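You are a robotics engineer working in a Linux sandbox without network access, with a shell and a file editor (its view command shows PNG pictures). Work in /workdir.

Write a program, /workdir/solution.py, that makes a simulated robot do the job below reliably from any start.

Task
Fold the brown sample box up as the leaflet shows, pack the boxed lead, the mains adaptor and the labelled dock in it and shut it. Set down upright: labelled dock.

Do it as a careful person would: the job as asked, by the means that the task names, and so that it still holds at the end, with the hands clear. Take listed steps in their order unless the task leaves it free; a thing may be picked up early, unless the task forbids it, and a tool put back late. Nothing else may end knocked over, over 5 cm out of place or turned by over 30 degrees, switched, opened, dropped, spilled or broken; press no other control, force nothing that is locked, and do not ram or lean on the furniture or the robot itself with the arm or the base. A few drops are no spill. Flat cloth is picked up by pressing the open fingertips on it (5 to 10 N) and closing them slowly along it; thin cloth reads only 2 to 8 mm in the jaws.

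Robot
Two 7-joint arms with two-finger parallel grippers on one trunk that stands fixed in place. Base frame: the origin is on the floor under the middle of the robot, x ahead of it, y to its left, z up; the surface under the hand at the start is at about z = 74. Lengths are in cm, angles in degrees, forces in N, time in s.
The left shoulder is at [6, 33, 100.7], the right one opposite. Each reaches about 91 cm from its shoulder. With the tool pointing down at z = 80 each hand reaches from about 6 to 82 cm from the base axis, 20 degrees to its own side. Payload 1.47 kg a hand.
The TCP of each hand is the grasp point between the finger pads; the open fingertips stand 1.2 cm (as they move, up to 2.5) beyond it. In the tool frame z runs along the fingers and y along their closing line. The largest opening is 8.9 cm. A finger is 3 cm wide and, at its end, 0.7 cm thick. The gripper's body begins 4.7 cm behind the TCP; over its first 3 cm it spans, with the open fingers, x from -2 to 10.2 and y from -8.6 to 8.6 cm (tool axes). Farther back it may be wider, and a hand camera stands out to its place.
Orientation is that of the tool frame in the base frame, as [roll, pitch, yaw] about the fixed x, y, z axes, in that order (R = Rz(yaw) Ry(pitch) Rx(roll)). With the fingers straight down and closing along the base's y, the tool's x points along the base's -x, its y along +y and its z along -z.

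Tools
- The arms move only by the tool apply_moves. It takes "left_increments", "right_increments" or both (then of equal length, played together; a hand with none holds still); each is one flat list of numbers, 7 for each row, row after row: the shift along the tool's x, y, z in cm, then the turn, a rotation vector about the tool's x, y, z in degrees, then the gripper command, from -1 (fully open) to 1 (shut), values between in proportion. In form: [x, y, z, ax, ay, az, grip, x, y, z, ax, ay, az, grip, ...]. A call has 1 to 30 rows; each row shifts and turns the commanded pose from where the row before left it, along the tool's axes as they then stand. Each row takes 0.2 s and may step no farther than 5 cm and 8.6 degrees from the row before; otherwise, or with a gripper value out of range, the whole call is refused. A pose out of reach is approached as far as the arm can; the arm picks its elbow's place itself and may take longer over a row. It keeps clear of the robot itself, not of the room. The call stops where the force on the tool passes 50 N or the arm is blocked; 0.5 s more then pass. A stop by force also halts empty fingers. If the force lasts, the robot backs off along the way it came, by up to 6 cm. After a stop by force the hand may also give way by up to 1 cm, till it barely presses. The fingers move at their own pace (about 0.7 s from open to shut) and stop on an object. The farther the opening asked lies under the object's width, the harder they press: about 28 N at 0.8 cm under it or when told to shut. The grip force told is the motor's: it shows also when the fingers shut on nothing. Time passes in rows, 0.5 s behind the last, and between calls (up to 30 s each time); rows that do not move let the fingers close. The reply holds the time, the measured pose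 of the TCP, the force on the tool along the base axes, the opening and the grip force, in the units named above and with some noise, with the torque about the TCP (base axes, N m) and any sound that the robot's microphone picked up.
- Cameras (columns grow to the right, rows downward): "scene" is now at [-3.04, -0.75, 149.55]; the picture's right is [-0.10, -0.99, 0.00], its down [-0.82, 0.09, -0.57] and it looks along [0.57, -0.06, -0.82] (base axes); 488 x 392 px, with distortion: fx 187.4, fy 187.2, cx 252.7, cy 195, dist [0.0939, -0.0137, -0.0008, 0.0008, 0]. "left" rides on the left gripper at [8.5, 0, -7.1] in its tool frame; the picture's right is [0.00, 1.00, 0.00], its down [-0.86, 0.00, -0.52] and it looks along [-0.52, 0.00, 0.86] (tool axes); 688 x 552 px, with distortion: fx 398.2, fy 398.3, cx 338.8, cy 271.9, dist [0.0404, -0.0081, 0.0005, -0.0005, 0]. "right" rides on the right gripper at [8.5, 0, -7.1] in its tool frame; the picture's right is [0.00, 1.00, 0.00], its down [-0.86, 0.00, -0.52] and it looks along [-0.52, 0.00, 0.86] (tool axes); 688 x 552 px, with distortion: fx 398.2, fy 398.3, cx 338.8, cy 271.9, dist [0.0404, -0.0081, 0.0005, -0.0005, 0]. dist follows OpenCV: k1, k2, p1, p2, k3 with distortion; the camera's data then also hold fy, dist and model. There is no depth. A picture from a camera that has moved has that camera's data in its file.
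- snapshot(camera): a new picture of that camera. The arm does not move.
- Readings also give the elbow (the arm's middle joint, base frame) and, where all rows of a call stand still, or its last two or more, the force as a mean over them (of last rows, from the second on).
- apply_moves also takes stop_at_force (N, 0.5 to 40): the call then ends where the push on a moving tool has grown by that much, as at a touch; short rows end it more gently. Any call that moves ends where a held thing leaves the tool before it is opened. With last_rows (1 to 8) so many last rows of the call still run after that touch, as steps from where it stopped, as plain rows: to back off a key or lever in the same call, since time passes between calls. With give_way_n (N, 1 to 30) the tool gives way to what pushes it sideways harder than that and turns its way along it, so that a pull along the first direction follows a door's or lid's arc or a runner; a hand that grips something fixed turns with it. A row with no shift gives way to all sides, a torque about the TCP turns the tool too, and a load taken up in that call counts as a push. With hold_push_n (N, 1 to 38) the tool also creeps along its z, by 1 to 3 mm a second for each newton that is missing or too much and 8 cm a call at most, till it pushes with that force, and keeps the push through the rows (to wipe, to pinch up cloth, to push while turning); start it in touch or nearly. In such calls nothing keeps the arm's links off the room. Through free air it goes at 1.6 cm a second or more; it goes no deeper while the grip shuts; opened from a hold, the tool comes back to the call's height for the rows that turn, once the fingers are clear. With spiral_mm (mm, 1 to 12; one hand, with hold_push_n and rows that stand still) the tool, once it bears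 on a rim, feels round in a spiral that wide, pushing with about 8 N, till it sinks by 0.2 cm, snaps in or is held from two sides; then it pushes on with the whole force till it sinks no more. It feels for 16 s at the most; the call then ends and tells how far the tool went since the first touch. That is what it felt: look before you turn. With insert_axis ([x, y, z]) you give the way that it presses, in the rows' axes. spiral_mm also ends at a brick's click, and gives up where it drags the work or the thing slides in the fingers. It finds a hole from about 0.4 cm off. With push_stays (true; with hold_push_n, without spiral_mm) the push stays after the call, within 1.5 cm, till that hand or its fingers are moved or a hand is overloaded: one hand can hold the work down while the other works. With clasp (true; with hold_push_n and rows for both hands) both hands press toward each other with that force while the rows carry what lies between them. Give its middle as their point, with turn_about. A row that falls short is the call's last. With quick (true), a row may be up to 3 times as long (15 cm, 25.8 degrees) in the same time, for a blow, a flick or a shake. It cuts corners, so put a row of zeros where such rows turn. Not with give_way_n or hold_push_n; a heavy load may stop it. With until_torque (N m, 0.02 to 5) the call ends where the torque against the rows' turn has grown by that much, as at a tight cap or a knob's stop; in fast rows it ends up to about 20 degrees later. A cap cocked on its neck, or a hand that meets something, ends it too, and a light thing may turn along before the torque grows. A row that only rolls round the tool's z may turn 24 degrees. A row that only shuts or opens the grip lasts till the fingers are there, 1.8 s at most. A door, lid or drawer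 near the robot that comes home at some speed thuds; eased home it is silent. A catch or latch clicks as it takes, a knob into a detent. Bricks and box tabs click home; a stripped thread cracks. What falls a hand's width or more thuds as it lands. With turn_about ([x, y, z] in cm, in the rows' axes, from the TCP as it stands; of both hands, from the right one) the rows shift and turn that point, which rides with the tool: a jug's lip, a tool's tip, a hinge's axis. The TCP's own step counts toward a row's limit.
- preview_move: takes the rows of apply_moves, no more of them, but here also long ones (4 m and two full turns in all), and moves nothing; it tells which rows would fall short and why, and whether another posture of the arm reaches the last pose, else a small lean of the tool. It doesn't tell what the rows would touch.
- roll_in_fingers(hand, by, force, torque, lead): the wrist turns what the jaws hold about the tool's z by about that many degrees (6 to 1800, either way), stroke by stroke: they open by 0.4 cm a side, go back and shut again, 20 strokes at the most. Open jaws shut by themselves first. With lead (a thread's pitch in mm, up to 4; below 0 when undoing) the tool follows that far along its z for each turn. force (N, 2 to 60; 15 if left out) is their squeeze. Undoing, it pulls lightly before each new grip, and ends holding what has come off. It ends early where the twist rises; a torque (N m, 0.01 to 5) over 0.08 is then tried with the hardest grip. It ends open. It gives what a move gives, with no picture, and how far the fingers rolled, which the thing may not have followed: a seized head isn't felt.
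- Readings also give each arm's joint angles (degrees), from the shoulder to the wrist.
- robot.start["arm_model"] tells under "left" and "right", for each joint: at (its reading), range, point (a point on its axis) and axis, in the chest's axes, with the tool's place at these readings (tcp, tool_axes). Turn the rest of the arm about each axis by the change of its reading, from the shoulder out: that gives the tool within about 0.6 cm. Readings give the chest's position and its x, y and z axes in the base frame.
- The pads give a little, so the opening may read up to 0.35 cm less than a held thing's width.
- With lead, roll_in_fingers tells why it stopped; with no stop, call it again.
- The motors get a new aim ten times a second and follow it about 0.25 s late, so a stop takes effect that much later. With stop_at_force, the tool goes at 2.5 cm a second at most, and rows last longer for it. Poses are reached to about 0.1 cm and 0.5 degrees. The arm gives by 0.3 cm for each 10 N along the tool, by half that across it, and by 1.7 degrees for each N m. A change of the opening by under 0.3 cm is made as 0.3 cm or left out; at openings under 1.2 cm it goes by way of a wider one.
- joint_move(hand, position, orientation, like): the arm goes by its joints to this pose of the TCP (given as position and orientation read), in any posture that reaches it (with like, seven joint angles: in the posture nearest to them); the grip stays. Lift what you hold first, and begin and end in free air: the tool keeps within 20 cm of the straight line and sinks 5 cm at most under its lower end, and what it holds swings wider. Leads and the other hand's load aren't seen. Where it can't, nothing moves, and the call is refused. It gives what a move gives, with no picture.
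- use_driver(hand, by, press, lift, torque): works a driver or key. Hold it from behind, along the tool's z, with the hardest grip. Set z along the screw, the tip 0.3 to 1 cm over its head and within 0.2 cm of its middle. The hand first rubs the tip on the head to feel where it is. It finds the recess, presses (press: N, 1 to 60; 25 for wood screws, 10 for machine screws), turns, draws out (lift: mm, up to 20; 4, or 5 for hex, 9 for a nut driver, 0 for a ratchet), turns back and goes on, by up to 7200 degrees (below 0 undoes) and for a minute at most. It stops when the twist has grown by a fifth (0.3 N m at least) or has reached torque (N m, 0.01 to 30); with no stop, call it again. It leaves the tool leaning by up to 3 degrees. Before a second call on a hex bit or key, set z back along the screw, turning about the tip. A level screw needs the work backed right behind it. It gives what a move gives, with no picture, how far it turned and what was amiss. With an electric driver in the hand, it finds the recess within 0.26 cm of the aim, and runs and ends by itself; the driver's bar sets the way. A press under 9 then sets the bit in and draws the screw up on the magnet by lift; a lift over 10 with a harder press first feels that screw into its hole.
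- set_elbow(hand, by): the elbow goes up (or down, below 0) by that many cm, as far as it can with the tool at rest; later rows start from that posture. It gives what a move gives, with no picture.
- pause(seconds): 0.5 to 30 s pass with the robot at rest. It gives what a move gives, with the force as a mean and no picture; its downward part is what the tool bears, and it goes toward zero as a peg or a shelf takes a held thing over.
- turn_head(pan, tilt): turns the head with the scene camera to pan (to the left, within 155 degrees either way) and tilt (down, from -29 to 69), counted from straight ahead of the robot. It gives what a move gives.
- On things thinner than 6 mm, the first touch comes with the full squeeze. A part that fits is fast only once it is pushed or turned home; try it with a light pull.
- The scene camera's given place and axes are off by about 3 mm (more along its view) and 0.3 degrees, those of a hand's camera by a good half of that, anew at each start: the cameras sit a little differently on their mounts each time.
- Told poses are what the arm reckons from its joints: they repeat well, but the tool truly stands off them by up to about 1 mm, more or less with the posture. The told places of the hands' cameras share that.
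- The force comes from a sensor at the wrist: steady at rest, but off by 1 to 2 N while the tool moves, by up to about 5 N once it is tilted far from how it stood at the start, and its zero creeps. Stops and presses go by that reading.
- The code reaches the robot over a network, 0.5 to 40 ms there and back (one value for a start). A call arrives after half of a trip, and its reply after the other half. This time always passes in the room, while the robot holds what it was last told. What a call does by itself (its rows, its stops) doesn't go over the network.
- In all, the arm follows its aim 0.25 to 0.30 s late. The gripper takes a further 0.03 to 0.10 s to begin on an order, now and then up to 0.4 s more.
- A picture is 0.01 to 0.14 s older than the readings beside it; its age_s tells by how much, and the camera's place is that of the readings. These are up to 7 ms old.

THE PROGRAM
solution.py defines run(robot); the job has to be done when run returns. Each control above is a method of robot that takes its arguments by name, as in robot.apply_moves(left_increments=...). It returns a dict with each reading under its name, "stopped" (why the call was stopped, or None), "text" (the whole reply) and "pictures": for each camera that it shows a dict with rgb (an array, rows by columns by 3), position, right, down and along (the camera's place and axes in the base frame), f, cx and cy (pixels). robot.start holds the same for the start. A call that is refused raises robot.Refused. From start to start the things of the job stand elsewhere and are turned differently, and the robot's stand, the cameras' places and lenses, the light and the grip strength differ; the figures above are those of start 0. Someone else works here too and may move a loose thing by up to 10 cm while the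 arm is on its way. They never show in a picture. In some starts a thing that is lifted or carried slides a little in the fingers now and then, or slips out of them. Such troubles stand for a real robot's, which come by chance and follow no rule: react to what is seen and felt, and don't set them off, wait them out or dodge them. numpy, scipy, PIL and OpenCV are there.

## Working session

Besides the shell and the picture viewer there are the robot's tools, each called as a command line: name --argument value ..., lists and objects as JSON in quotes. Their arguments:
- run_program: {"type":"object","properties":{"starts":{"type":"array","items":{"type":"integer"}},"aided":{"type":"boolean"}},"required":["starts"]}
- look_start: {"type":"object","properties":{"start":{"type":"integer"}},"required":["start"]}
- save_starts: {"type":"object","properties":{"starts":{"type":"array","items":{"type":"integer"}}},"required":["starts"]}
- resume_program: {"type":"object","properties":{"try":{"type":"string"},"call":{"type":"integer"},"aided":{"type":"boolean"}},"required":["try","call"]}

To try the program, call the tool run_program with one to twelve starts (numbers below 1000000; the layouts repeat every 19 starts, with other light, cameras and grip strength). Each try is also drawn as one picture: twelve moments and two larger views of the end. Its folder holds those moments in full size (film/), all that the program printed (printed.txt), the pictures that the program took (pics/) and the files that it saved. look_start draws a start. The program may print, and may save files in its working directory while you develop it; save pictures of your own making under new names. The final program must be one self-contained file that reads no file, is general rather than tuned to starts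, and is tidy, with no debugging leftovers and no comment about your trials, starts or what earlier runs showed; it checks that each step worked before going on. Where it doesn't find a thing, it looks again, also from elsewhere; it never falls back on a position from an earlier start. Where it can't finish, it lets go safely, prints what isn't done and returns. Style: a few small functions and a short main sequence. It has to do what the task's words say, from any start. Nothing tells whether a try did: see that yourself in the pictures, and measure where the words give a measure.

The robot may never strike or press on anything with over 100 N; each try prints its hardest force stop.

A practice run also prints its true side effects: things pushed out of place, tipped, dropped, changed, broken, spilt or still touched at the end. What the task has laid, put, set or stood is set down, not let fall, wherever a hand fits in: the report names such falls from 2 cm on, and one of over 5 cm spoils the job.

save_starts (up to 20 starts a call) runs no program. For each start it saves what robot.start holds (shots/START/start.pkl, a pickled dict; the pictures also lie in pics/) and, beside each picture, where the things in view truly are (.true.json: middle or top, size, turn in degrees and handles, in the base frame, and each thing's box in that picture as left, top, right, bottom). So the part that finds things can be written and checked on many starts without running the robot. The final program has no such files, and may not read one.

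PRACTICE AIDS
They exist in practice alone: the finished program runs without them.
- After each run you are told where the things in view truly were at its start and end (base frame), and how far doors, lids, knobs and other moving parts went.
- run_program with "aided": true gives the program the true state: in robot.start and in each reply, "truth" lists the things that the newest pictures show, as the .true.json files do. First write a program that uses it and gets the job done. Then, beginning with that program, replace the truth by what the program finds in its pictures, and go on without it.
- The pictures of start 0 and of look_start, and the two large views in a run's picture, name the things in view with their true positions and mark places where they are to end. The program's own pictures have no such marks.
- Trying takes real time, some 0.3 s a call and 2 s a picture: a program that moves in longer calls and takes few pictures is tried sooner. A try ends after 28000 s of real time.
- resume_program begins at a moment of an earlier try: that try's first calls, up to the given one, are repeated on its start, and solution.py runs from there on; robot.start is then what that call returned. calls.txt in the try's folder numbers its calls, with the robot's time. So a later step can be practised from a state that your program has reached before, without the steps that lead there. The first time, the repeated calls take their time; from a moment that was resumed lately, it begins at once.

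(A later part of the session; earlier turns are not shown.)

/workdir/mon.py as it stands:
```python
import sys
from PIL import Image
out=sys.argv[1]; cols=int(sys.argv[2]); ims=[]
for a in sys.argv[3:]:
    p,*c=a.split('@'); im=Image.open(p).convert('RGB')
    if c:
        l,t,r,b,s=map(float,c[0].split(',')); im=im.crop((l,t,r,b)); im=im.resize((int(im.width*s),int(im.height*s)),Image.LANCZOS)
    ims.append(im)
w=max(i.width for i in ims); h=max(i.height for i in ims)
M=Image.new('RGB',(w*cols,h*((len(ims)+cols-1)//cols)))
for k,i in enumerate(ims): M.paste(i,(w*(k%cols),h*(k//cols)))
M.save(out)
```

run_program --starts '[95,96,97,98,99,100,101,102,103,104]'

```text
start 95: the program ran to its end; ended at 1080 s after 482 calls; force stops 0; side effects: none; picture: runs/063_start95/film.png
truly, at the start (base frame, cm): brown sample box middle [54.1, 20.8, 74.1], turned 145.0 degrees; boxed lead middle [50.1, -39.2, 75.4], turned 157.0 degrees; brown sample box inside top [54.0, 20.7, 74.3], turned 145.0 degrees; mains adaptor middle [53.5, -31.8, 75.7], turned 152.0 degrees; labelled dock middle [57.1, -24.1, 76.8], turned 159.0 degrees; brown sample box back wall middle [47.3, 11.2, 74.1], turned to -0.0 degrees (shut 90.0, open 0.0); brown sample box lid middle [40.8, 1.9, 74.1], turned to 0.0 degrees (shut 90.0, open 0.0); brown sample box right back ear middle [35.9, 19.9, 74.1], turned to 0.0 degrees (shut 90.0, open 0.0); brown sample box right lid wing middle [29.8, 9.2, 74.1], turned to 0.0 degrees (shut 90.0, open 0.0); brown sample box left back ear middle [59.3, 3.4, 74.1], turned to 0.0 degrees (shut 90.0, open 0.0); brown sample box right side middle [42.4, 29.1, 74.1], turned to 0.0 degrees (shut 90.0, open 0.0); brown sample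 box left lid wing middle [51.3, -6.0, 74.1], turned to 0.0 degrees (shut 90.0, open 0.0); brown sample box lid flap middle [34.5, -6.9, 74.1], turned to -0.0 degrees (shut 90.0, open 0.0); brown sample box left side middle [65.8, 12.6, 74.1], turned to 0.0 degrees (shut 90.0, open 0.0); yellow tray middle [53.5, -31.8, 74.6], turned 155.0 degrees; brown sample box front wall middle [60.9, 30.5, 74.1], turned to -0.0 degrees (shut 90.0, open 0.0)
truly, at the end (base frame, cm): yellow tray middle [53.5, -31.8, 74.6], turned 155.0 degrees; brown sample box wall top middle [43.2, 29.5, 80.4], turned to 94.7 degrees (shut 90.0, open 0.0); brown sample box front wall middle [43.2, 29.8, 77.3], turned to 89.6 degrees (shut 90.0, open 0.0); brown sample box inner wall middle [43.2, 29.1, 77.3], turned to 85.6 degrees (shut 90.0, open 0.0); brown sample box lid flap middle [43.2, 28.7, 77.1], turned to 84.6 degrees (shut 90.0, open 0.0); polishing cloth middle [84.4, -42.8, 76.2], its own corners [[84.2, -40.5, 74.3], [74.8, -43.6, 74.1], [86.6, -39.5, 79.1], [95.9, -44.1, 74.1]], 19% lying open; brown sample box lid middle [43.1, 20.4, 80.1], turned to 94.2 degrees (shut 90.0, open 0.0); brown sample box right side middle [32.0, 21.2, 77.3], turned to 89.8 degrees (shut 90.0, open 0.0); brown sample box right lid wing middle [32.5, 20.8, 77.7], turned to 90.8 degrees (shut 90.0, open 0.0)
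truly, parts that move: brown sample box back wall turns from 90 (shut) to 0 (open) degrees: -0 at the start, -1 to 90.5 on the way, 88.1 at the end; brown sample box lid turns from 90 (shut) to 0 (open) degrees: 0 at the start, -1.9 to 94.2 on the way, 94.2 at the end; brown sample box right back ear turns from 90 (shut) to 0 (open) degrees: 0 at the start, -50.7 to 145.3 on the way, 89.6 at the end; brown sample box right lid wing turns from 90 (shut) to 0 (open) degrees: 0 at the start, 0 to 154.5 on the way, 90.8 at the end; brown sample box left back ear turns from 90 (shut) to 0 (open) degrees: 0 at the start, -27.9 to 144.8 on the way, 89.5 at the end; brown sample box right side turns from 90 (shut) to 0 (open) degrees: 0 at the start, 0 to 152.8 on the way, 89.8 at the end; brown sample box left lid wing turns from 90 (shut) to 0 (open) degrees: 0 at the start, 0 to 155.9 on the way, 91.5 at the end; brown sample box lid flap turns from 90 (shut) to 0 (open) degrees: -0 at the start, -0 to 108.3 on the way, 84.6 at the end
The box is folded, packed and shut.

start 96: the program ran to its end; ended at 1083 s after 482 calls; force stops 0; side effects: none; picture: runs/063_start96/film.png
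truly, at the start (base frame, cm): brown sample box middle [39.6, 22.0, 74.1], turned -161.0 degrees; boxed lead middle [55.9, -24.7, 75.4], turned -52.0 degrees; brown sample box inside top [39.6, 21.9, 74.3], turned -161.0 degrees; mains adaptor middle [49.2, -29.5, 75.7], turned -57.0 degrees; labelled dock middle [42.4, -34.5, 76.8], turned -50.0 degrees; yellow tray middle [49.2, -29.5, 74.6], turned -54.0 degrees; brown sample box back wall middle [43.4, 10.8, 74.1], turned to -0.0 degrees (shut 90.0, open 0.0); brown sample box lid middle [47.1, 0.2, 74.1], turned to 0.0 degrees (shut 90.0, open 0.0); brown sample box left back ear middle [56.8, 16.1, 74.1], turned to 0.0 degrees (shut 90.0, open 0.0); brown sample box lid flap middle [50.7, -10.1, 74.1], turned to -0.0 degrees (shut 90.0, open 0.0); brown sample box right back ear middle [29.7, 6.7, 74.1], turned to 0.0 degrees (shut 90.0, open 0.0); brown sample box left side middle [53.1, 26.7, 74.1], turned to 0.0 degrees (shut 90.0, open 0.0); brown sample box left lid wing middle [59.7, 4.1, 74.1], turned to 0.0 degrees (shut 90.0, open 0.0); brown sample box right side middle [26.0, 17.3, 74.1], turned to 0.0 degrees (shut 90.0, open 0.0); brown sample box right lid wing middle [34.8, -4.5, 74.1], turned to 0.0 degrees (shut 90.0, open 0.0); brown sample box front wall middle [35.7, 33.2, 74.1], turned to -0.0 degrees (shut 90.0, open 0.0)
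truly, at the end (base frame, cm): yellow tray middle [49.3, -29.5, 74.6], turned -54.0 degrees; brown sample box wall top middle [43.2, 29.8, 80.4], turned to 94.4 degrees (shut 90.0, open 0.0); brown sample box front wall middle [43.2, 30.1, 77.3], turned to 89.6 degrees (shut 90.0, open 0.0); brown sample box inner wall middle [43.2, 29.4, 77.3], turned to 85.9 degrees (shut 90.0, open 0.0); polishing cloth middle [79.4, -42.8, 76.2], its own corners [[79.2, -40.5, 74.3], [69.8, -43.6, 74.1], [81.6, -39.5, 79.1], [90.9, -44.0, 74.1]], 19% lying open; brown sample box lid flap middle [43.3, 29.0, 77.3], turned to 85.2 degrees (shut 90.0, open 0.0); brown sample box lid middle [43.3, 20.7, 80.2], turned to 93.5 degrees (shut 90.0, open 0.0); grey t-shirt middle [77.8, 56.6, 78.4], its own corners (two of the hem, then the upper outer ends) [[78.5, 47.3, 74.3], [75.9, 57.7, 74.2], [90.2, 48.6, 75.2], [71.8, 49.8, 74.1]], the middle of its top edge [80.9, 67.6, 74.4], 12% lying open; brown sample box right lid wing middle [32.6, 20.9, 77.8], turned to 89.8 degrees (shut 90.0, open 0.0); brown sample box right side middle [32.2, 21.3, 77.3], turned to 89.9 degrees (shut 90.0, open 0.0)
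truly, parts that move: brown sample box back wall turns from 90 (shut) to 0 (open) degrees: -0 at the start, -4.4 to 90.4 on the way, 88.1 at the end; brown sample box lid turns from 90 (shut) to 0 (open) degrees: 0 at the start, -1.7 to 93.5 on the way, 93.5 at the end; brown sample box left back ear turns from 90 (shut) to 0 (open) degrees: 0 at the start, -32.4 to 141.6 on the way, 89.5 at the end; brown sample box lid flap turns from 90 (shut) to 0 (open) degrees: -0 at the start, -0 to 112.3 on the way, 85.2 at the end; brown sample box right back ear turns from 90 (shut) to 0 (open) degrees: 0 at the start, -49.9 to 145.8 on the way, 89.5 at the end; brown sample box left side turns from 90 (shut) to 0 (open) degrees: 0 at the start, 0 to 148.2 on the way, 89.8 at the end; brown sample box left lid wing turns from 90 (shut) to 0 (open) degrees: 0 at the start, 0 to 156 on the way, 91.6 at the end; brown sample box right side turns from 90 (shut) to 0 (open) degrees: 0 at the start, 0 to 152.6 on the way, 89.9 at the end
The box is folded, packed and shut.

start 97: the program ran to its end; ended at 1085 s after 487 calls; force stops 0; side effects: none; picture: runs/063_start97/film.png
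truly, at the start (base frame, cm): brown sample box middle [49.3, 22.7, 74.1], turned 144.0 degrees; boxed lead middle [60.9, -31.1, 75.4], turned -94.0 degrees; brown sample box inside top [49.1, 22.6, 74.3], turned 144.0 degrees; mains adaptor middle [52.8, -30.3, 75.7], turned -99.0 degrees; labelled dock middle [44.3, -29.4, 76.8], turned -92.0 degrees; brown sample box back wall middle [42.2, 13.2, 74.1], turned to -0.0 degrees (shut 90.0, open 0.0); brown sample box front wall middle [56.3, 32.2, 74.1], turned to -0.0 degrees (shut 90.0, open 0.0); brown sample box left side middle [60.8, 14.2, 74.1], turned to 0.0 degrees (shut 90.0, open 0.0); brown sample box right side middle [37.7, 31.2, 74.1], turned to 0.0 degrees (shut 90.0, open 0.0); brown sample box left back ear middle [54.1, 5.2, 74.1], turned to 0.0 degrees (shut 90.0, open 0.0); brown sample box wall top middle [58.3, 35.0, 74.1], turned to -0.0 degrees (shut 90.0, open 0.0); brown sample box right back ear middle [31.1, 22.1, 74.1], turned to 0.0 degrees (shut 90.0, open 0.0); brown sample box left front ear middle [67.4, 23.3, 74.1], turned to -0.0 degrees (shut 90.0, open 0.0); brown sample box right front ear middle [44.4, 40.3, 74.1], turned to -0.0 degrees (shut 90.0, open 0.0); brown sample box inner wall middle [60.4, 37.8, 74.1], turned to -0.0 degrees (shut 90.0, open 0.0); brown sample box lid middle [35.5, 4.1, 74.1], turned to 0.0 degrees (shut 90.0, open 0.0)
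truly, at the end (base frame, cm): yellow tray middle [52.8, -30.3, 74.6], turned -96.0 degrees; brown sample box wall top middle [43.0, 29.3, 80.4], turned to 94.1 degrees (shut 90.0, open 0.0); brown sample box front wall middle [43.0, 29.6, 77.3], turned to 89.6 degrees (shut 90.0, open 0.0); brown sample box inner wall middle [43.0, 29.0, 77.3], turned to 86.3 degrees (shut 90.0, open 0.0); polishing cloth middle [79.4, -42.8, 76.2], its own corners [[79.2, -40.4, 74.3], [69.8, -43.6, 74.1], [81.6, -39.5, 79.1], [90.9, -44.0, 74.1]], 19% lying open; brown sample box lid flap middle [43.0, 28.5, 77.4], turned to 85.9 degrees (shut 90.0, open 0.0); brown sample box lid middle [43.1, 20.2, 80.3], turned to 93.0 degrees (shut 90.0, open 0.0); grey t-shirt middle [77.7, 56.7, 78.4], its own corners (two of the hem, then the upper outer ends) [[78.5, 47.3, 74.3], [75.9, 57.7, 74.2], [90.2, 48.6, 75.2], [71.8, 49.9, 74.1]], the middle of its top edge [80.9, 67.6, 74.4], 12% lying open
truly, parts that move: brown sample box back wall turns from 90 (shut) to 0 (open) degrees: -0 at the start, -6.1 to 90.4 on the way, 88 at the end; brown sample box front wall turns from 90 (shut) to 0 (open) degrees: -0 at the start, -0.1 to 90.7 on the way, 89.6 at the end; brown sample box left side turns from 90 (shut) to 0 (open) degrees: 0 at the start, 0 to 147.1 on the way, 89.7 at the end; brown sample box right side turns from 90 (shut) to 0 (open) degrees: 0 at the start, 0 to 152.4 on the way, 89.7 at the end; brown sample box left back ear turns from 90 (shut) to 0 (open) degrees: 0 at the start, -27.9 to 141.7 on the way, 90 at the end; brown sample box wall top turns from 90 (shut) to 0 (open) degrees: -0 at the start, -0 to 94.1 on the way, 94.1 at the end; brown sample box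 right back ear turns from 90 (shut) to 0 (open) degrees: 0 at the start, -49.3 to 145.4 on the way, 89.5 at the end; brown sample box left front ear turns from 90 (shut) to 0 (open) degrees: -0 at the start, -27.9 to 145.2 on the way, 89.6 at the end
The box is folded, packed and shut.

start 98: the program ran to its end; ended at 1254 s after 547 calls; force stops 0; side effects: none; picture: runs/063_start98/film.png
truly, at the start (base frame, cm): brown sample box middle [47.6, 16.8, 74.1], turned -151.0 degrees; boxed lead middle [41.6, -42.3, 75.4], turned 121.0 degrees; brown sample box inside top [47.7, 16.6, 74.3], turned -151.0 degrees; mains adaptor middle [48.8, -38.3, 75.7], turned 116.0 degrees; labelled dock middle [56.3, -34.3, 76.8], turned 123.0 degrees; brown sample box back wall middle [53.3, 6.4, 74.1], turned to -0.0 degrees (shut 90.0, open 0.0); brown sample box right back ear middle [40.5, 0.0, 74.1], turned to 0.0 degrees (shut 90.0, open 0.0); brown sample box right side middle [35.0, 9.9, 74.1], turned to 0.0 degrees (shut 90.0, open 0.0); brown sample box lid middle [58.8, -3.4, 74.1], turned to 0.0 degrees (shut 90.0, open 0.0); brown sample box right lid wing middle [47.5, -10.1, 74.1], turned to 0.0 degrees (shut 90.0, open 0.0); brown sample box front wall middle [41.8, 27.1, 74.1], turned to -0.0 degrees (shut 90.0, open 0.0); brown sample box right front ear middle [29.6, 19.7, 74.1], turned to -0.0 degrees (shut 90.0, open 0.0); brown sample box left back ear middle [65.5, 13.9, 74.1], turned to 0.0 degrees (shut 90.0, open 0.0); brown sample box left side middle [60.1, 23.7, 74.1], turned to 0.0 degrees (shut 90.0, open 0.0); brown sample box wall top middle [40.2, 30.2, 74.1], turned to -0.0 degrees (shut 90.0, open 0.0);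 brown sample box left lid wing middle [70.5, 2.6, 74.1], turned to 0.0 degrees (shut 90.0, open 0.0)
truly, at the end (base frame, cm): brown sample box middle [43.7, 20.1, 74.1], turned -180.0 degrees; boxed lead middle [47.6, 20.1, 75.3], turned -90.0 degrees; brown sample box inside top [43.7, 20.0, 74.3], turned -180.0 degrees; mains adaptor middle [40.1, 24.2, 75.6], turned 90.0 degrees; labelled dock middle [39.9, 16.7, 76.7], turned -180.0 degrees; yellow tray middle [48.8, -38.4, 74.6], turned 118.0 degrees; brown sample box lid flap middle [43.7, 25.3, 92.6], turned to -6.2 degrees (shut 90.0, open 0.0); brown sample box wall top middle [43.7, 28.5, 80.5], turned to 89.3 degrees (shut 90.0, open 0.0); brown sample box front wall middle [43.7, 28.8, 77.3], turned to 89.6 degrees (shut 90.0, open 0.0); brown sample box inner wall middle [43.7, 28.1, 77.4], turned to 90.1 degrees (shut 90.0, open 0.0); polishing cloth middle [84.4, -47.8, 76.2], its own corners [[84.2, -45.5, 74.3], [74.8, -48.6, 74.1], [86.6, -44.5, 79.1], [95.9, -49.1, 74.1]], 19% lying open; brown sample box right lid wing middle [33.0, 18.9, 83.9], turned to 88.8 degrees (shut 90.0, open 0.0); brown sample box lid middle [43.7, 17.1, 85.5], turned to 57.8 degrees (shut 90.0, open 0.0)
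truly, parts that move: brown sample box back wall turns from 90 (shut) to 0 (open) degrees: -0 at the start, -6.7 to 90.4 on the way, 83.2 at the end; brown sample box right back ear turns from 90 (shut) to 0 (open) degrees: 0 at the start, -46.3 to 144.4 on the way, 89.4 at the end; brown sample box right side turns from 90 (shut) to 0 (open) degrees: 0 at the start, 0 to 151.6 on the way, 89.5 at the end; brown sample box lid turns from 90 (shut) to 0 (open) degrees: 0 at the start, -1.5 to 89.5 on the way, 57.8 at the end; brown sample box right lid wing turns from 90 (shut) to 0 (open) degrees: 0 at the start, 0 to 152.6 on the way, 88.8 at the end; brown sample box front wall turns from 90 (shut) to 0 (open) degrees: -0 at the start, -0 to 90.4 on the way, 89.6 at the end; brown sample box right front ear turns from 90 (shut) to 0 (open) degrees: -0 at the start, -46.4 to 145.2 on the way, 89.6 at the end; brown sample box left back ear turns from 90 (shut) to 0 (open) degrees: 0 at the start, -27.9 to 142.2 on the way, 89.1 at the end
Not yet: the lid catches on something
Not yet: it does not stay as it should
Not yet: it does not stay as it should
Not yet: it does not stay as it should
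Not done: shutting the lid (it does not stay as it should).

start 99: the program ran to its end; ended at 1151 s after 508 calls; force stops 0; side effects: none; picture: runs/063_start99/film.png
truly, at the start (base frame, cm): brown sample box middle [47.7, 21.6, 74.1], turned -176.0 degrees; boxed lead middle [46.5, -40.1, 75.4], turned -144.0 degrees; brown sample box inside top [47.7, 21.4, 74.3], turned -176.0 degrees; mains adaptor middle [41.9, -33.3, 75.7], turned -149.0 degrees; labelled dock middle [37.1, -26.3, 76.8], turned -142.0 degrees; brown sample box back wall middle [48.5, 9.8, 74.1], turned to -0.0 degrees (shut 90.0, open 0.0); yellow tray middle [41.9, -33.3, 74.6], turned -146.0 degrees; brown sample box lid middle [49.3, -1.5, 74.1], turned to 0.0 degrees (shut 90.0, open 0.0); brown sample box right back ear middle [34.2, 9.4, 74.1], turned to 0.0 degrees (shut 90.0, open 0.0); brown sample box right lid wing middle [36.2, -2.8, 74.1], turned to 0.0 degrees (shut 90.0, open 0.0); brown sample box right side middle [33.4, 20.6, 74.1], turned to 0.0 degrees (shut 90.0, open 0.0); brown sample box left back ear middle [62.8, 11.4, 74.1], turned to 0.0 degrees (shut 90.0, open 0.0); brown sample box lid flap middle [50.1, -12.3, 74.1], turned to -0.0 degrees (shut 90.0, open 0.0); brown sample box left lid wing middle [62.5, -0.9, 74.1], turned to 0.0 degrees (shut 90.0, open 0.0); brown sample box left side middle [62.0, 22.6, 74.1], turned to 0.0 degrees (shut 90.0, open 0.0); brown sample box front wall middle [46.9, 33.4, 74.1], turned to -0.0 degrees (shut 90.0, open 0.0)
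truly, at the end (base frame, cm): yellow tray middle [41.9, -33.3, 74.6], turned -146.0 degrees; polishing cloth middle [74.4, -42.8, 76.2], its own corners [[74.2, -40.5, 74.3], [64.8, -43.6, 74.1], [76.6, -39.5, 79.1], [85.9, -44.0, 74.1]], 19% lying open; brown sample box wall top middle [43.1, 29.5, 80.4], turned to 94.5 degrees (shut 90.0, open 0.0); brown sample box front wall middle [43.2, 29.9, 77.3], turned to 89.6 degrees (shut 90.0, open 0.0); brown sample box inner wall middle [43.1, 29.2, 77.3], turned to 85.9 degrees (shut 90.0, open 0.0); brown sample box lid flap middle [43.1, 28.8, 77.2], turned to 85.0 degrees (shut 90.0, open 0.0); grey t-shirt middle [72.8, 56.6, 78.4], its own corners (two of the hem, then the upper outer ends) [[73.5, 47.3, 74.3], [70.9, 57.7, 74.2], [85.2, 48.6, 75.2], [66.8, 49.8, 74.1]], the middle of its top edge [75.9, 67.6, 74.4], 12% lying open; brown sample box lid middle [43.0, 20.5, 80.2], turned to 93.8 degrees (shut 90.0, open 0.0); brown sample box right side middle [31.9, 21.3, 77.3], turned to 89.8 degrees (shut 90.0, open 0.0); brown sample box right lid wing middle [32.4, 20.9, 77.7], turned to 90.8 degrees (shut 90.0, open 0.0)
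truly, parts that move: brown sample box back wall turns from 90 (shut) to 0 (open) degrees: -0 at the start, -5.2 to 90.4 on the way, 88.1 at the end; brown sample box lid turns from 90 (shut) to 0 (open) degrees: 0 at the start, -1.4 to 93.8 on the way, 93.8 at the end; brown sample box right back ear turns from 90 (shut) to 0 (open) degrees: 0 at the start, -55 to 142.4 on the way, 89.5 at the end; brown sample box right lid wing turns from 90 (shut) to 0 (open) degrees: 0 at the start, 0 to 154.6 on the way, 90.8 at the end; brown sample box right side turns from 90 (shut) to 0 (open) degrees: 0 at the start, 0 to 154 on the way, 89.8 at the end; brown sample box left back ear turns from 90 (shut) to 0 (open) degrees: 0 at the start, -30.1 to 145.3 on the way, 89.5 at the end; brown sample box lid flap turns from 90 (shut) to 0 (open) degrees: -0 at the start, -0 to 112.6 on the way, 85 at the end; brown sample box left lid wing turns from 90 (shut) to 0 (open) degrees: 0 at the start, 0 to 155.2 on the way, 91.3 at the end
The box is folded, packed and shut.

start 100: the program ran to its end; ended at 1133 s after 508 calls; force stops 0; side effects: none; picture: runs/063_start100/film.png
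truly, at the start (base frame, cm): brown sample box middle [42.7, 27.2, 74.1], turned 170.0 degrees; boxed lead middle [48.0, -22.6, 75.4], turned -30.0 degrees; brown sample box inside top [42.7, 27.1, 74.3], turned 170.0 degrees; mains adaptor middle [43.7, -29.6, 75.7], turned -35.0 degrees; labelled dock middle [39.2, -36.8, 76.8], turned -28.0 degrees; yellow tray middle [43.7, -29.6, 74.6], turned -32.0 degrees; brown sample box back wall middle [40.8, 15.6, 74.1], turned to -0.0 degrees (shut 90.0, open 0.0); polishing cloth middle [74.4, -37.8, 76.2], its own corners [[74.2, -35.5, 74.3], [64.8, -38.6, 74.1], [76.6, -34.5, 79.1], [85.9, -39.0, 74.1]], 19% lying open; brown sample box left back ear middle [55.0, 13.8, 74.1], turned to 0.0 degrees (shut 90.0, open 0.0); brown sample box lid middle [38.9, 4.4, 74.1], turned to 0.0 degrees (shut 90.0, open 0.0); brown sample box right back ear middle [26.8, 18.5, 74.1], turned to 0.0 degrees (shut 90.0, open 0.0); brown sample box left side middle [56.9, 24.9, 74.1], turned to 0.0 degrees (shut 90.0, open 0.0); brown sample box right side middle [28.6, 29.6, 74.1], turned to 0.0 degrees (shut 90.0, open 0.0); brown sample box lid flap middle [37.1, -6.3, 74.1], turned to -0.0 degrees (shut 90.0, open 0.0); brown sample box left lid wing middle [51.8, 1.9, 74.1], turned to 0.0 degrees (shut 90.0, open 0.0); brown sample box front wall middle [44.7, 38.9, 74.1], turned to -0.0 degrees (shut 90.0, open 0.0)
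truly, at the end (base frame, cm): yellow tray middle [43.7, -29.5, 74.6], turned -32.0 degrees; polishing cloth middle [74.4, -37.8, 76.2], its own corners [[74.2, -35.5, 74.3], [64.8, -38.6, 74.1], [76.6, -34.5, 79.1], [85.9, -39.0, 74.1]], 19% lying open; brown sample box wall top middle [43.3, 29.9, 80.4], turned to 94.9 degrees (shut 90.0, open 0.0); brown sample box front wall middle [43.3, 30.2, 77.3], turned to 89.6 degrees (shut 90.0, open 0.0); brown sample box inner wall middle [43.3, 29.5, 77.3], turned to 85.5 degrees (shut 90.0, open 0.0); brown sample box lid flap middle [43.3, 29.1, 77.3], turned to 85.2 degrees (shut 90.0, open 0.0); grey t-shirt middle [72.8, 61.6, 78.4], its own corners (two of the hem, then the upper outer ends) [[73.5, 52.3, 74.3], [70.9, 62.7, 74.2], [85.2, 53.6, 75.2], [66.8, 54.8, 74.1]], the middle of its top edge [75.9, 72.6, 74.4], 12% lying open; brown sample box lid middle [43.2, 20.8, 80.2], turned to 93.6 degrees (shut 90.0, open 0.0); brown sample box right side middle [32.0, 21.7, 77.3], turned to 89.8 degrees (shut 90.0, open 0.0); brown sample box right lid wing middle [32.5, 21.3, 77.8], turned to 90.2 degrees (shut 90.0, open 0.0)
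truly, parts that move: brown sample box back wall turns from 90 (shut) to 0 (open) degrees: -0 at the start, -0.1 to 90.5 on the way, 88.1 at the end; brown sample box left back ear turns from 90 (shut) to 0 (open) degrees: 0 at the start, -39.9 to 142.9 on the way, 89.5 at the end; brown sample box lid turns from 90 (shut) to 0 (open) degrees: 0 at the start, -1.4 to 93.6 on the way, 93.6 at the end; brown sample box right back ear turns from 90 (shut) to 0 (open) degrees: 0 at the start, -44.4 to 142.6 on the way, 89.5 at the end; brown sample box left side turns from 90 (shut) to 0 (open) degrees: 0 at the start, 0 to 150 on the way, 89.8 at the end; brown sample box right side turns from 90 (shut) to 0 (open) degrees: 0 at the start, 0 to 151.1 on the way, 89.8 at the end; brown sample box lid flap turns from 90 (shut) to 0 (open) degrees: -0 at the start, -0 to 112.8 on the way, 85.2 at the end; brown sample box left lid wing turns from 90 (shut) to 0 (open) degrees: 0 at the start, 0 to 155.7 on the way, 91.5 at the end
The box is folded, packed and shut.

start 101: the program ran to its end; ended at 28 s after 15 calls; force stops 0; side effects: none; picture: runs/063_start101/film.png
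truly, at the start (base frame, cm): brown sample box middle [48.8, 29.2, 74.2], turned -31.0 degrees; boxed lead middle [55.9, -33.7, 75.4], turned -156.0 degrees; brown sample box inside top [48.9, 29.4, 74.3], turned -31.0 degrees; mains adaptor middle [52.8, -26.1, 75.7], turned -161.0 degrees; labelled dock middle [49.5, -18.3, 76.8], turned -154.0 degrees; yellow tray middle [52.8, -26.1, 74.6], turned -158.0 degrees; brown sample box front wall middle [42.7, 19.2, 74.2], turned to 0.0 degrees (shut 90.0, open 0.0); brown sample box wall top middle [40.8, 16.2, 74.2], turned to -0.0 degrees (shut 90.0, open 0.0); brown sample box inner wall middle [39.1, 13.3, 74.2], turned to -0.0 degrees (shut 90.0, open 0.0); brown sample box left front ear middle [30.8, 27.1, 74.2], turned to 0.0 degrees (shut 90.0, open 0.0); brown sample box right front ear middle [55.2, 12.2, 74.2], turned to 0.0 degrees (shut 90.0, open 0.0); brown sample box left side middle [36.6, 36.7, 74.2], turned to 0.0 degrees (shut 90.0, open 0.0); brown sample box right side middle [61.1, 21.8, 74.2], turned to -0.0 degrees (shut 90.0, open 0.0); brown sample box back wall middle [55.0, 39.3, 74.2], turned to 0.6 degrees (shut 90.0, open 0.0); brown sample box left back ear middle [42.5, 46.3, 74.2], turned to 0.0 degrees (shut 90.0, open 0.0); brown sample box right back ear middle [66.9, 31.4, 74.2], turned to 0.0 degrees (shut 90.0, open 0.0)
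truly, at the end (base frame, cm): brown sample box middle [47.6, 27.3, 74.2], turned -31.0 degrees; boxed lead middle [55.9, -33.7, 75.4], turned -156.0 degrees; brown sample box inside top [47.7, 27.4, 74.3], turned -31.0 degrees; mains adaptor middle [52.8, -26.1, 75.7], turned -161.0 degrees; labelled dock middle [49.5, -18.3, 76.8], turned -154.0 degrees; yellow tray middle [52.8, -26.1, 74.6], turned -158.0 degrees; brown sample box left lid wing middle [48.6, 54.2, 74.5], turned to -0.0 degrees (shut 90.0, open 0.0); brown sample box left back ear middle [41.2, 44.3, 74.2], turned to 0.0 degrees (shut 90.0, open 0.0); polishing cloth middle [74.4, -37.8, 76.2], its own corners [[74.2, -35.5, 74.3], [64.8, -38.6, 74.1], [76.6, -34.5, 79.1], [85.9, -39.0, 74.1]], 19% lying open; brown sample box lid middle [59.6, 47.1, 74.5], turned to 0.9 degrees (shut 90.0, open 0.0); brown sample box left side middle [35.4, 34.7, 74.2], turned to 0.0 degrees (shut 90.0, open 0.0); brown sample box lid flap middle [65.2, 56.3, 74.7], turned to -1.0 degrees (shut 90.0, open 0.0); brown sample box back wall middle [53.7, 37.4, 74.2], turned to 0.7 degrees (shut 90.0, open 0.0); grey t-shirt middle [72.3, 60.9, 78.3], its own corners (two of the hem, then the upper outer ends) [[72.2, 50.5, 74.4], [70.8, 62.2, 74.2], [85.5, 53.8, 75.2], [65.8, 53.1, 74.1]], the middle of its top edge [75.8, 72.6, 74.4], 13% lying open; brown sample box left front ear middle [29.5, 25.1, 74.2], turned to 0.0 degrees (shut 90.0, open 0.0)
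truly, parts that move: brown sample box front wall turns from 90 (shut) to 0 (open) degrees: 0 at the start, 0 to 0 on the way, 0 at the end; brown sample box wall top turns from 90 (shut) to 0 (open) degrees: -0 at the start, -0 to 0.1 on the way, 0.1 at the end; brown sample box inner wall turns from 90 (shut) to 0 (open) degrees: -0 at the start, -0 to -0 on the way, -0 at the end; brown sample box left front ear turns from 90 (shut) to 0 (open) degrees: 0 at the start, 0 to 0 on the way, 0 at the end; brown sample box right front ear turns from 90 (shut) to 0 (open) degrees: 0 at the start, 0 to 0.1 on the way, 0.1 at the end; brown sample box left side turns from 90 (shut) to 0 (open) degrees: 0 at the start, 0 to 0 on the way, 0 at the end; brown sample box right side turns from 90 (shut) to 0 (open) degrees: -0 at the start, -0 to -0 on the way, 0 at the end; brown sample box back wall turns from 90 (shut) to 0 (open) degrees: 0.6 at the start, 0.6 to 0.7 on the way, 0.7 at the end
Not done: finding the blank, folding the sides, folding the ears, folding the front wall, folding the back wall, bending the flap and the wings, packing, shutting the lid (a cloth is caught on the card and does not slide off it).

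start 102: the program ran to its end; ended at 1070 s after 478 calls; force stops 0; side effects: none; picture: runs/063_start102/film.png
truly, at the start (base frame, cm): brown sample box middle [53.5, 25.0, 74.1], turned 178.0 degrees; boxed lead middle [59.9, -33.2, 75.4], turned -141.0 degrees; brown sample box inside top [53.4, 24.8, 74.3], turned 178.0 degrees; mains adaptor middle [55.0, -26.6, 75.7], turned -146.0 degrees; labelled dock middle [49.9, -19.8, 76.8], turned -139.0 degrees; yellow tray middle [55.0, -26.6, 74.6], turned -143.0 degrees; brown sample box lid flap middle [52.5, -9.0, 74.1], turned to -0.0 degrees (shut 90.0, open 0.0); brown sample box right back ear middle [38.8, 14.1, 74.1], turned to 0.0 degrees (shut 90.0, open 0.0); brown sample box back wall middle [53.1, 13.2, 74.1], turned to -0.0 degrees (shut 90.0, open 0.0); brown sample box right side middle [39.1, 25.4, 74.1], turned to 0.0 degrees (shut 90.0, open 0.0); brown sample box right lid wing middle [39.7, 1.8, 74.1], turned to 0.0 degrees (shut 90.0, open 0.0); brown sample box lid middle [52.8, 1.9, 74.1], turned to 0.0 degrees (shut 90.0, open 0.0); brown sample box right front ear middle [39.5, 36.6, 74.1], turned to -0.0 degrees (shut 90.0, open 0.0); brown sample box left lid wing middle [65.9, 1.1, 74.1], turned to 0.0 degrees (shut 90.0, open 0.0); brown sample box left back ear middle [67.4, 13.3, 74.1], turned to 0.0 degrees (shut 90.0, open 0.0); brown sample box front wall middle [53.8, 36.8, 74.1], turned to -0.0 degrees (shut 90.0, open 0.0)
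truly, at the end (base frame, cm): yellow tray middle [55.0, -26.6, 74.6], turned -144.0 degrees; brown sample box wall top middle [43.2, 29.6, 80.4], turned to 94.6 degrees (shut 90.0, open 0.0); brown sample box front wall middle [43.2, 29.9, 77.3], turned to 89.6 degrees (shut 90.0, open 0.0); brown sample box inner wall middle [43.2, 29.3, 77.3], turned to 85.6 degrees (shut 90.0, open 0.0); brown sample box lid flap middle [43.2, 28.8, 77.5], turned to 86.3 degrees (shut 90.0, open 0.0); polishing cloth middle [84.4, -37.8, 76.2], its own corners [[84.2, -35.5, 74.3], [74.8, -38.6, 74.1], [86.6, -34.5, 79.1], [95.9, -39.1, 74.1]], 19% lying open; brown sample box lid middle [43.0, 20.5, 80.3], turned to 92.7 degrees (shut 90.0, open 0.0); brown sample box right lid wing middle [32.4, 21.0, 77.9], turned to 91.1 degrees (shut 90.0, open 0.0); brown sample box right side middle [31.9, 21.4, 77.3], turned to 89.8 degrees (shut 90.0, open 0.0)
truly, parts that move: brown sample box lid flap turns from 90 (shut) to 0 (open) degrees: -0 at the start, -0 to 114.5 on the way, 86.3 at the end; brown sample box right back ear turns from 90 (shut) to 0 (open) degrees: 0 at the start, -55.8 to 142.5 on the way, 89.5 at the end; brown sample box back wall turns from 90 (shut) to 0 (open) degrees: -0 at the start, -0.1 to 90.4 on the way, 88 at the end; brown sample box right side turns from 90 (shut) to 0 (open) degrees: 0 at the start, 0 to 154.2 on the way, 89.8 at the end; brown sample box right lid wing turns from 90 (shut) to 0 (open) degrees: 0 at the start, 0 to 155.1 on the way, 91.1 at the end; brown sample box lid turns from 90 (shut) to 0 (open) degrees: 0 at the start, -2.2 to 92.7 on the way, 92.7 at the end; brown sample box right front ear turns from 90 (shut)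 to 0 (open) degrees: -0 at the start, -55.8 to 142.6 on the way, 89.6 at the end; brown sample box left lid wing turns from 90 (shut) to 0 (open) degrees: 0 at the start, 0 to 156.3 on the way, 91.9 at the end
The box is folded, packed and shut.

start 103: the program ran to its end; ended at 1170 s after 517 calls; force stops 0; side effects: none; picture: runs/063_start103/film.png
truly, at the start (base frame, cm): brown sample box middle [35.4, 20.0, 74.1], turned 179.0 degrees; boxed lead middle [29.3, -26.8, 75.4], turned 2.0 degrees; brown sample box inside top [35.4, 19.8, 74.3], turned 179.0 degrees; mains adaptor middle [29.3, -35.0, 75.7], turned -3.0 degrees; labelled dock middle [29.3, -43.5, 76.8], turned 4.0 degrees; brown sample box left back ear middle [49.4, 8.4, 74.1], turned to 0.0 degrees (shut 90.0, open 0.0); brown sample box back wall middle [35.1, 8.2, 74.1], turned to -0.0 degrees (shut 90.0, open 0.0); brown sample box left side middle [49.7, 19.6, 74.1], turned to 0.0 degrees (shut 90.0, open 0.0); brown sample box left lid wing middle [47.9, -3.9, 74.1], turned to 0.0 degrees (shut 90.0, open 0.0); brown sample box lid middle [34.8, -3.1, 74.1], turned to 0.0 degrees (shut 90.0, open 0.0); yellow tray middle [29.3, -35.0, 74.6], turned 0.0 degrees; brown sample box left front ear middle [50.0, 30.9, 74.1], turned to -0.0 degrees (shut 90.0, open 0.0); brown sample box front wall middle [35.7, 31.8, 74.1], turned to -0.0 degrees (shut 90.0, open 0.0); brown sample box right back ear middle [20.8, 9.1, 74.1], turned to 0.0 degrees (shut 90.0, open 0.0); brown sample box right side middle [21.1, 20.4, 74.1], turned to -0.0 degrees (shut 90.0, open 0.0); brown sample box lid flap middle [34.5, -14.0, 74.1], turned to -0.0 degrees (shut 90.0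, open 0.0)
truly, at the end (base frame, cm): polishing cloth middle [74.4, -42.8, 76.2], its own corners [[74.2, -40.4, 74.3], [64.8, -43.6, 74.1], [76.6, -39.5, 79.1], [85.9, -44.0, 74.1]], 19% lying open; brown sample box wall top middle [43.0, 29.6, 80.4], turned to 94.6 degrees (shut 90.0, open 0.0); yellow tray middle [29.3, -35.0, 74.6], turned 0.0 degrees; brown sample box front wall middle [43.0, 29.9, 77.3], turned to 89.6 degrees (shut 90.0, open 0.0); brown sample box inner wall middle [43.0, 29.3, 77.3], turned to 85.6 degrees (shut 90.0, open 0.0); brown sample box lid flap middle [43.0, 28.8, 77.1], turned to 84.8 degrees (shut 90.0, open 0.0); grey t-shirt middle [72.7, 56.7, 78.4], its own corners (two of the hem, then the upper outer ends) [[73.5, 47.3, 74.3], [70.9, 57.7, 74.2], [85.2, 48.6, 75.2], [66.8, 49.9, 74.1]], the middle of its top edge [75.9, 67.6, 74.4], 12% lying open; box leaflet middle [81.4, -4.2, 87.3], turned -73.0 degrees; brown sample box lid middle [42.9, 20.5, 80.1], turned to 94.1 degrees (shut 90.0, open 0.0); brown sample box right side middle [31.8, 21.4, 77.3], turned to 89.8 degrees (shut 90.0, open 0.0)
truly, parts that move: brown sample box left back ear turns from 90 (shut) to 0 (open) degrees: 0 at the start, -30.3 to 144.5 on the way, 89.5 at the end; brown sample box back wall turns from 90 (shut) to 0 (open) degrees: -0 at the start, -3.8 to 90.4 on the way, 88.1 at the end; brown sample box left side turns from 90 (shut) to 0 (open) degrees: 0 at the start, 0 to 147.7 on the way, 89.8 at the end; brown sample box left lid wing turns from 90 (shut) to 0 (open) degrees: 0 at the start, 0 to 156.3 on the way, 92 at the end; brown sample box lid turns from 90 (shut) to 0 (open) degrees: 0 at the start, -1.4 to 94.1 on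 the way, 94.1 at the end; brown sample box left front ear turns from 90 (shut) to 0 (open) degrees: -0 at the start, -30.3 to 141.5 on the way, 89.6 at the end; brown sample box front wall turns from 90 (shut) to 0 (open) degrees: -0 at the start, -0 to 90.4 on the way, 89.6 at the end; brown sample box right back ear turns from 90 (shut) to 0 (open) degrees: 0 at the start, -53.3 to 144.8 on the way, 89.5 at the end
The box is folded, packed and shut.

start 104: the program ran to its end; ended at 26 s after 12 calls; force stops 1, the hardest at 50 N; side effects: none; picture: runs/063_start104/film.png
truly, at the start (base frame, cm): brown sample box middle [50.9, 33.8, 74.3], turned -13.0 degrees; boxed lead middle [42.1, -24.4, 75.4], turned -124.0 degrees; brown sample box inside top [50.9, 33.9, 74.4], turned -13.0 degrees; mains adaptor middle [35.5, -19.5, 75.7], turned -129.0 degrees; labelled dock middle [28.6, -14.6, 76.8], turned -122.0 degrees; brown sample box front wall middle [48.3, 22.2, 74.3], turned to 0.1 degrees (shut 90.0, open 0.0); brown sample box wall top middle [47.5, 18.8, 74.3], turned to -0.0 degrees (shut 90.0, open 0.0); brown sample box left front ear middle [34.5, 25.9, 74.2], turned to 0.1 degrees (shut 90.0, open 0.0); brown sample box inner wall middle [46.8, 15.5, 74.3], turned to -0.0 degrees (shut 90.0, open 0.0); brown sample box left side middle [36.9, 36.9, 74.2], turned to 1.1 degrees (shut 90.0, open 0.0); yellow tray middle [35.5, -19.5, 74.6], turned -126.0 degrees; brown sample box right front ear middle [62.4, 19.6, 74.4], turned to -0.0 degrees (shut 90.0, open 0.0); brown sample box right side middle [64.8, 30.6, 74.4], turned to -0.1 degrees (shut 90.0, open 0.0); brown sample box back wall middle [53.5, 45.3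, 74.3], turned to 0.8 degrees (shut 90.0, open 0.0); brown sample box left back ear middle [39.4, 47.9, 74.2], turned to 0.8 degrees (shut 90.0, open 0.0); brown sample box right back ear middle [67.3, 41.6, 74.4], turned to -0.0 degrees (shut 90.0, open 0.0)
truly, at the end (base frame, cm): brown sample box middle [51.5, 33.7, 74.2], turned -14.0 degrees; boxed lead middle [42.1, -24.4, 75.4], turned -124.0 degrees; brown sample box inside top [51.5, 33.9, 74.4], turned -14.0 degrees; mains adaptor middle [35.5, -19.5, 75.7], turned -129.0 degrees; labelled dock middle [28.6, -14.6, 76.8], turned -122.0 degrees; brown sample box left lid wing middle [44.6, 59.8, 74.6], turned to -0.0 degrees (shut 90.0, open 0.0); brown sample box left back ear middle [40.4, 48.2, 74.3], turned to 0.8 degrees (shut 90.0, open 0.0); brown sample box lid middle [57.2, 56.1, 74.6], turned to 0.5 degrees (shut 90.0, open 0.0); polishing cloth middle [74.4, -37.8, 76.2], its own corners [[74.2, -35.5, 74.3], [64.8, -38.6, 74.1], [76.6, -34.5, 79.1], [85.9, -39.0, 74.1]], 19% lying open; brown sample box back wall middle [54.4, 45.2, 74.3], turned to 1.0 degrees (shut 90.0, open 0.0); brown sample box left side middle [37.6, 37.3, 74.2], turned to 1.1 degrees (shut 90.0, open 0.0); brown sample box lid flap middle [59.9, 66.6, 74.9], turned to -0.4 degrees (shut 90.0, open 0.0); yellow tray middle [35.5, -19.5, 74.6], turned -126.0 degrees; grey t-shirt middle [73.4, 61.4, 78.5], its own corners (two of the hem, then the upper outer ends) [[74.9, 51.0, 74.6], [71.1, 62.5, 74.2], [85.8, 53.8, 75.3], [68.3, 54.2, 74.1]], the middle of its top edge [75.9, 72.6, 74.4], 12% lying open; brown sample box right lid wing middle [70.1, 53.2, 74.7], turned to -0.2 degrees (shut 90.0, open 0.0); brown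 sample box left front ear middle [34.8, 26.4, 74.2], turned to 0.3 degrees (shut 90.0, open 0.0)
truly, parts that move: brown sample box front wall turns from 90 (shut) to 0 (open) degrees: 0.1 at the start, 0.1 to 0.3 on the way, 0.3 at the end; brown sample box wall top turns from 90 (shut) to 0 (open) degrees: -0 at the start, -0 to 0.1 on the way, 0.1 at the end; brown sample box left front ear turns from 90 (shut) to 0 (open) degrees: 0.1 at the start, 0.1 to 0.3 on the way, 0.3 at the end; brown sample box inner wall turns from 90 (shut) to 0 (open) degrees: -0 at the start, -0 to -0 on the way, -0 at the end; brown sample box left side turns from 90 (shut) to 0 (open) degrees: 1.1 at the start, 1.1 to 1.1 on the way, 1.1 at the end; brown sample box right front ear turns from 90 (shut) to 0 (open) degrees: -0 at the start, -0 to 0.6 on the way, 0.5 at the end; brown sample box right side turns from 90 (shut) to 0 (open) degrees: -0.1 at the start, -0.1 to -0 on the way, -0 at the end; brown sample box back wall turns from 90 (shut) to 0 (open) degrees: 0.8 at the start, 0.8 to 1 on the way, 1 at the end
Not done: finding the blank, folding the sides, folding the ears, folding the front wall, folding the back wall, bending the flap and the wings, packing, shutting the lid (stopped in row 3 (right hand): the force on the tool passed its limit at 50 N (the readings are from after the stop); the commanded pose is now the measured one).
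```

```bash
cd /workdir; wc -l runs/063_start98/calls.txt; sed -n '440,548p' runs/063_start98/calls.txt | cut -c1-170; ls runs/063_start98/pics | grep png | tail -32 | tr '\n' ' '
```

```text
547 runs/063_start98/calls.txt
440 996.6 s apply_moves
441 996.7 s snapshot
442 1003.5 s apply_moves
443 1004.5 s apply_moves
444 1007.4 s apply_moves
445 1009.0 s apply_moves
446 1011.0 s apply_moves
447 1011.0 s snapshot
448 1012.7 s apply_moves
449 1015.1 s joint_move
450 1019.3 s apply_moves
451 1019.3 s snapshot
452 1019.5 s snapshot
453 1022.5 s apply_moves
454 1024.1 s apply_moves
455 1027.9 s apply_moves
456 1030.3 s apply_moves
457 1036.9 s apply_moves
458 1037.9 s apply_moves
459 1043.5 s apply_moves
460 1046.1 s apply_moves
461 1052.7 s apply_moves
462 1054.4 s apply_moves
463 1055.5 s apply_moves
464 1057.0 s apply_moves
465 1058.8 s apply_moves
466 1060.3 s apply_moves
467 1061.9 s apply_moves
468 1063.7 s apply_moves
469 1066.3 s joint_move
470 1067.9 s apply_moves
471 1070.9 s joint_move
472 1072.0 s turn_head
473 1072.0 s snapshot
474 1076.0 s apply_moves
475 1079.4 s apply_moves
476 1079.5 s snapshot
477 1079.6 s snapshot
478 1082.7 s apply_moves
479 1084.3 s apply_moves
480 1087.3 s apply_moves
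481 1089.7 s apply_moves
482 1096.3 s apply_moves
483 1097.3 s apply_moves
484 1102.9 s apply_moves
485 1105.5 s apply_moves
486 1112.0 s apply_moves
487 1113.8 s apply_moves
488 1116.2 s apply_moves
489 1120.6 s apply_moves
490 1124.4 s apply_moves
491 1126.0 s apply_moves
492 1127.0 s apply_moves
493 1128.6 s apply_moves
494 1131.2 s joint_move
495 1132.8 s apply_moves
496 1134.6 s apply_moves
497 1134.6 s snapshot
498 1134.8 s snapshot
499 1136.3 s apply_moves
500 1136.3 s snapshot
501 1136.5 s snapshot
502 1139.6 s apply_moves
503 1141.2 s apply_moves
504 1145.0 s apply_moves
505 1147.4 s apply_moves
506 1154.0 s apply_moves
507 1155.0 s apply_moves
508 1160.5 s apply_moves
509 1163.1 s apply_moves
510 1169.7 s apply_moves
511 1171.5 s apply_moves
512 1173.9 s apply_moves
513 1178.3 s apply_moves
514 1182.1 s apply_moves
515 1183.7 s apply_moves
516 1184.7 s apply_moves
517 1186.3 s apply_moves
518 1188.9 s joint_move
519 1190.5 s apply_moves
520 1192.3 s apply_moves
521 1192.3 s snapshot
522 1192.5 s snapshot
523 1193.9 s apply_moves
524 1194.0 s snapshot
525 1194.1 s snapshot
526 1197.2 s apply_moves
527 1198.8 s apply_moves
528 1202.6 s apply_moves
529 1205.0 s apply_moves
530 1211.5 s apply_moves
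531 1212.5 s apply_moves
532 1218.1 s apply_moves
533 1220.7 s apply_moves
534 1227.3 s apply_moves
535 1229.1 s apply_moves
536 1231.5 s apply_moves
537 1235.9 s apply_moves
538 1239.7 s apply_moves
539 1241.3 s apply_moves
540 1242.2 s apply_moves
541 1243.8 s apply_moves
542 1246.4 s joint_move
543 1248.0 s apply_moves
544 1249.8 s apply_moves
545 1249.8 s snapshot
546 1250.0 s snapshot
547 1253.8 s joint_move
414_scene.png 420_scene.png 422_left.png 423_scene.png 433_scene.png 436_right.png 438_right.png 444_scene.png 450_right.png 455_right.png 457_right.png 463_scene.png 469_right.png 474_right.png 476_right.png 482_scene.png 488_right.png 492_left.png 493_scene.png 514_scene.png 517_left.png 518_scene.png 538_left.png 539_scene.png 541_left.png 542_scene.png 562_left.png 563_scene.png 565_left.png 566_scene.png 586_left.png 587_scene.png 
```

View /workdir/runs/063_start98/film.png

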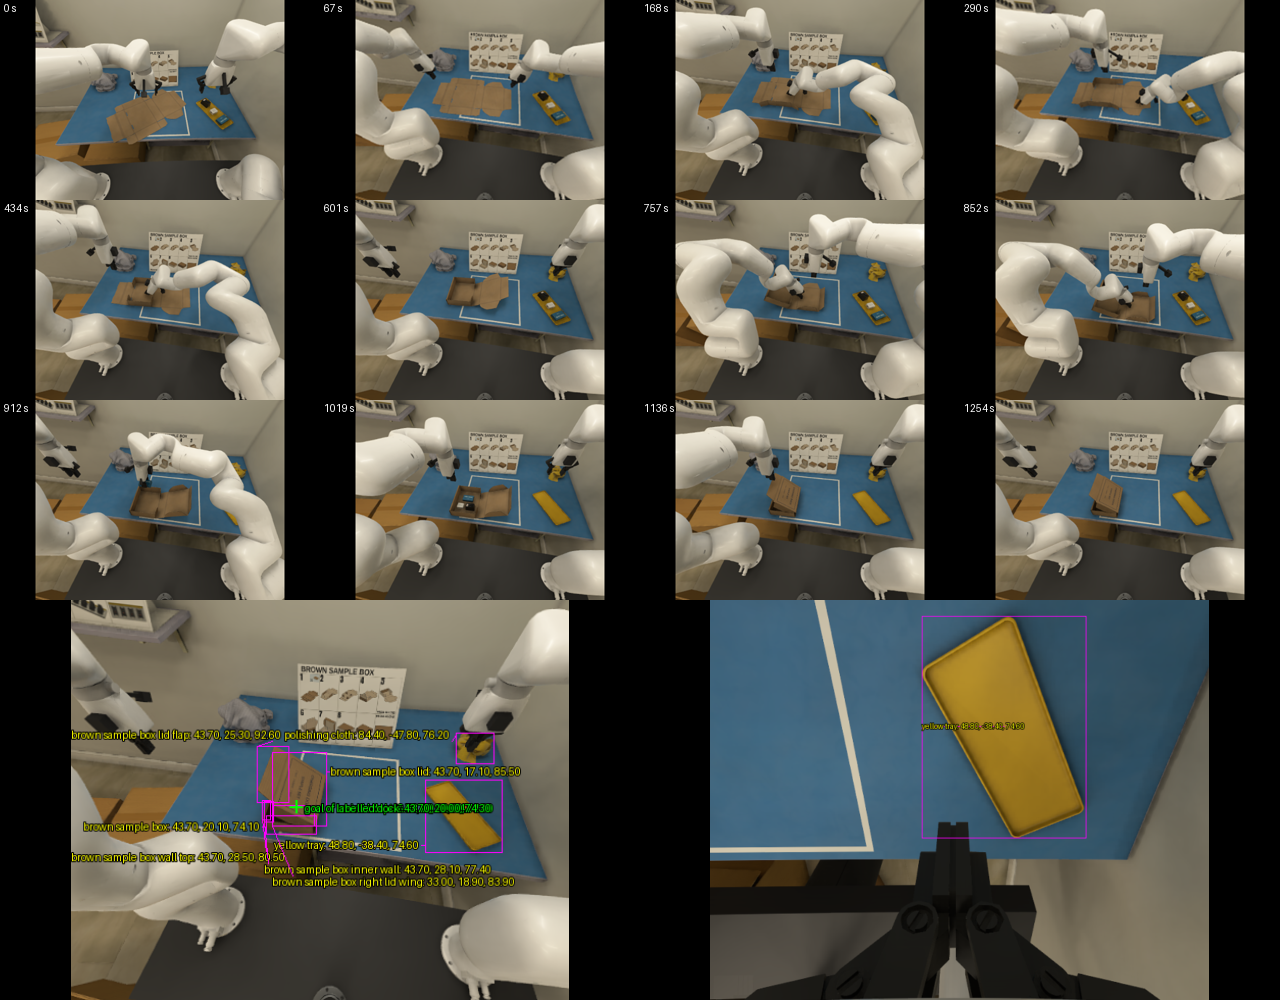

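```bash
cd /workdir && P=runs/063_start98/pics; python3 mon.py v.png 3 $P/492_left.png $P/493_scene.png@150,120,380,300,3 $P/514_scene.png@150,120,380,300,3 $P/517_left.png $P/518_scene.png@150,120,380,300,3 $P/538_left.png
```

```text
(no output)
```

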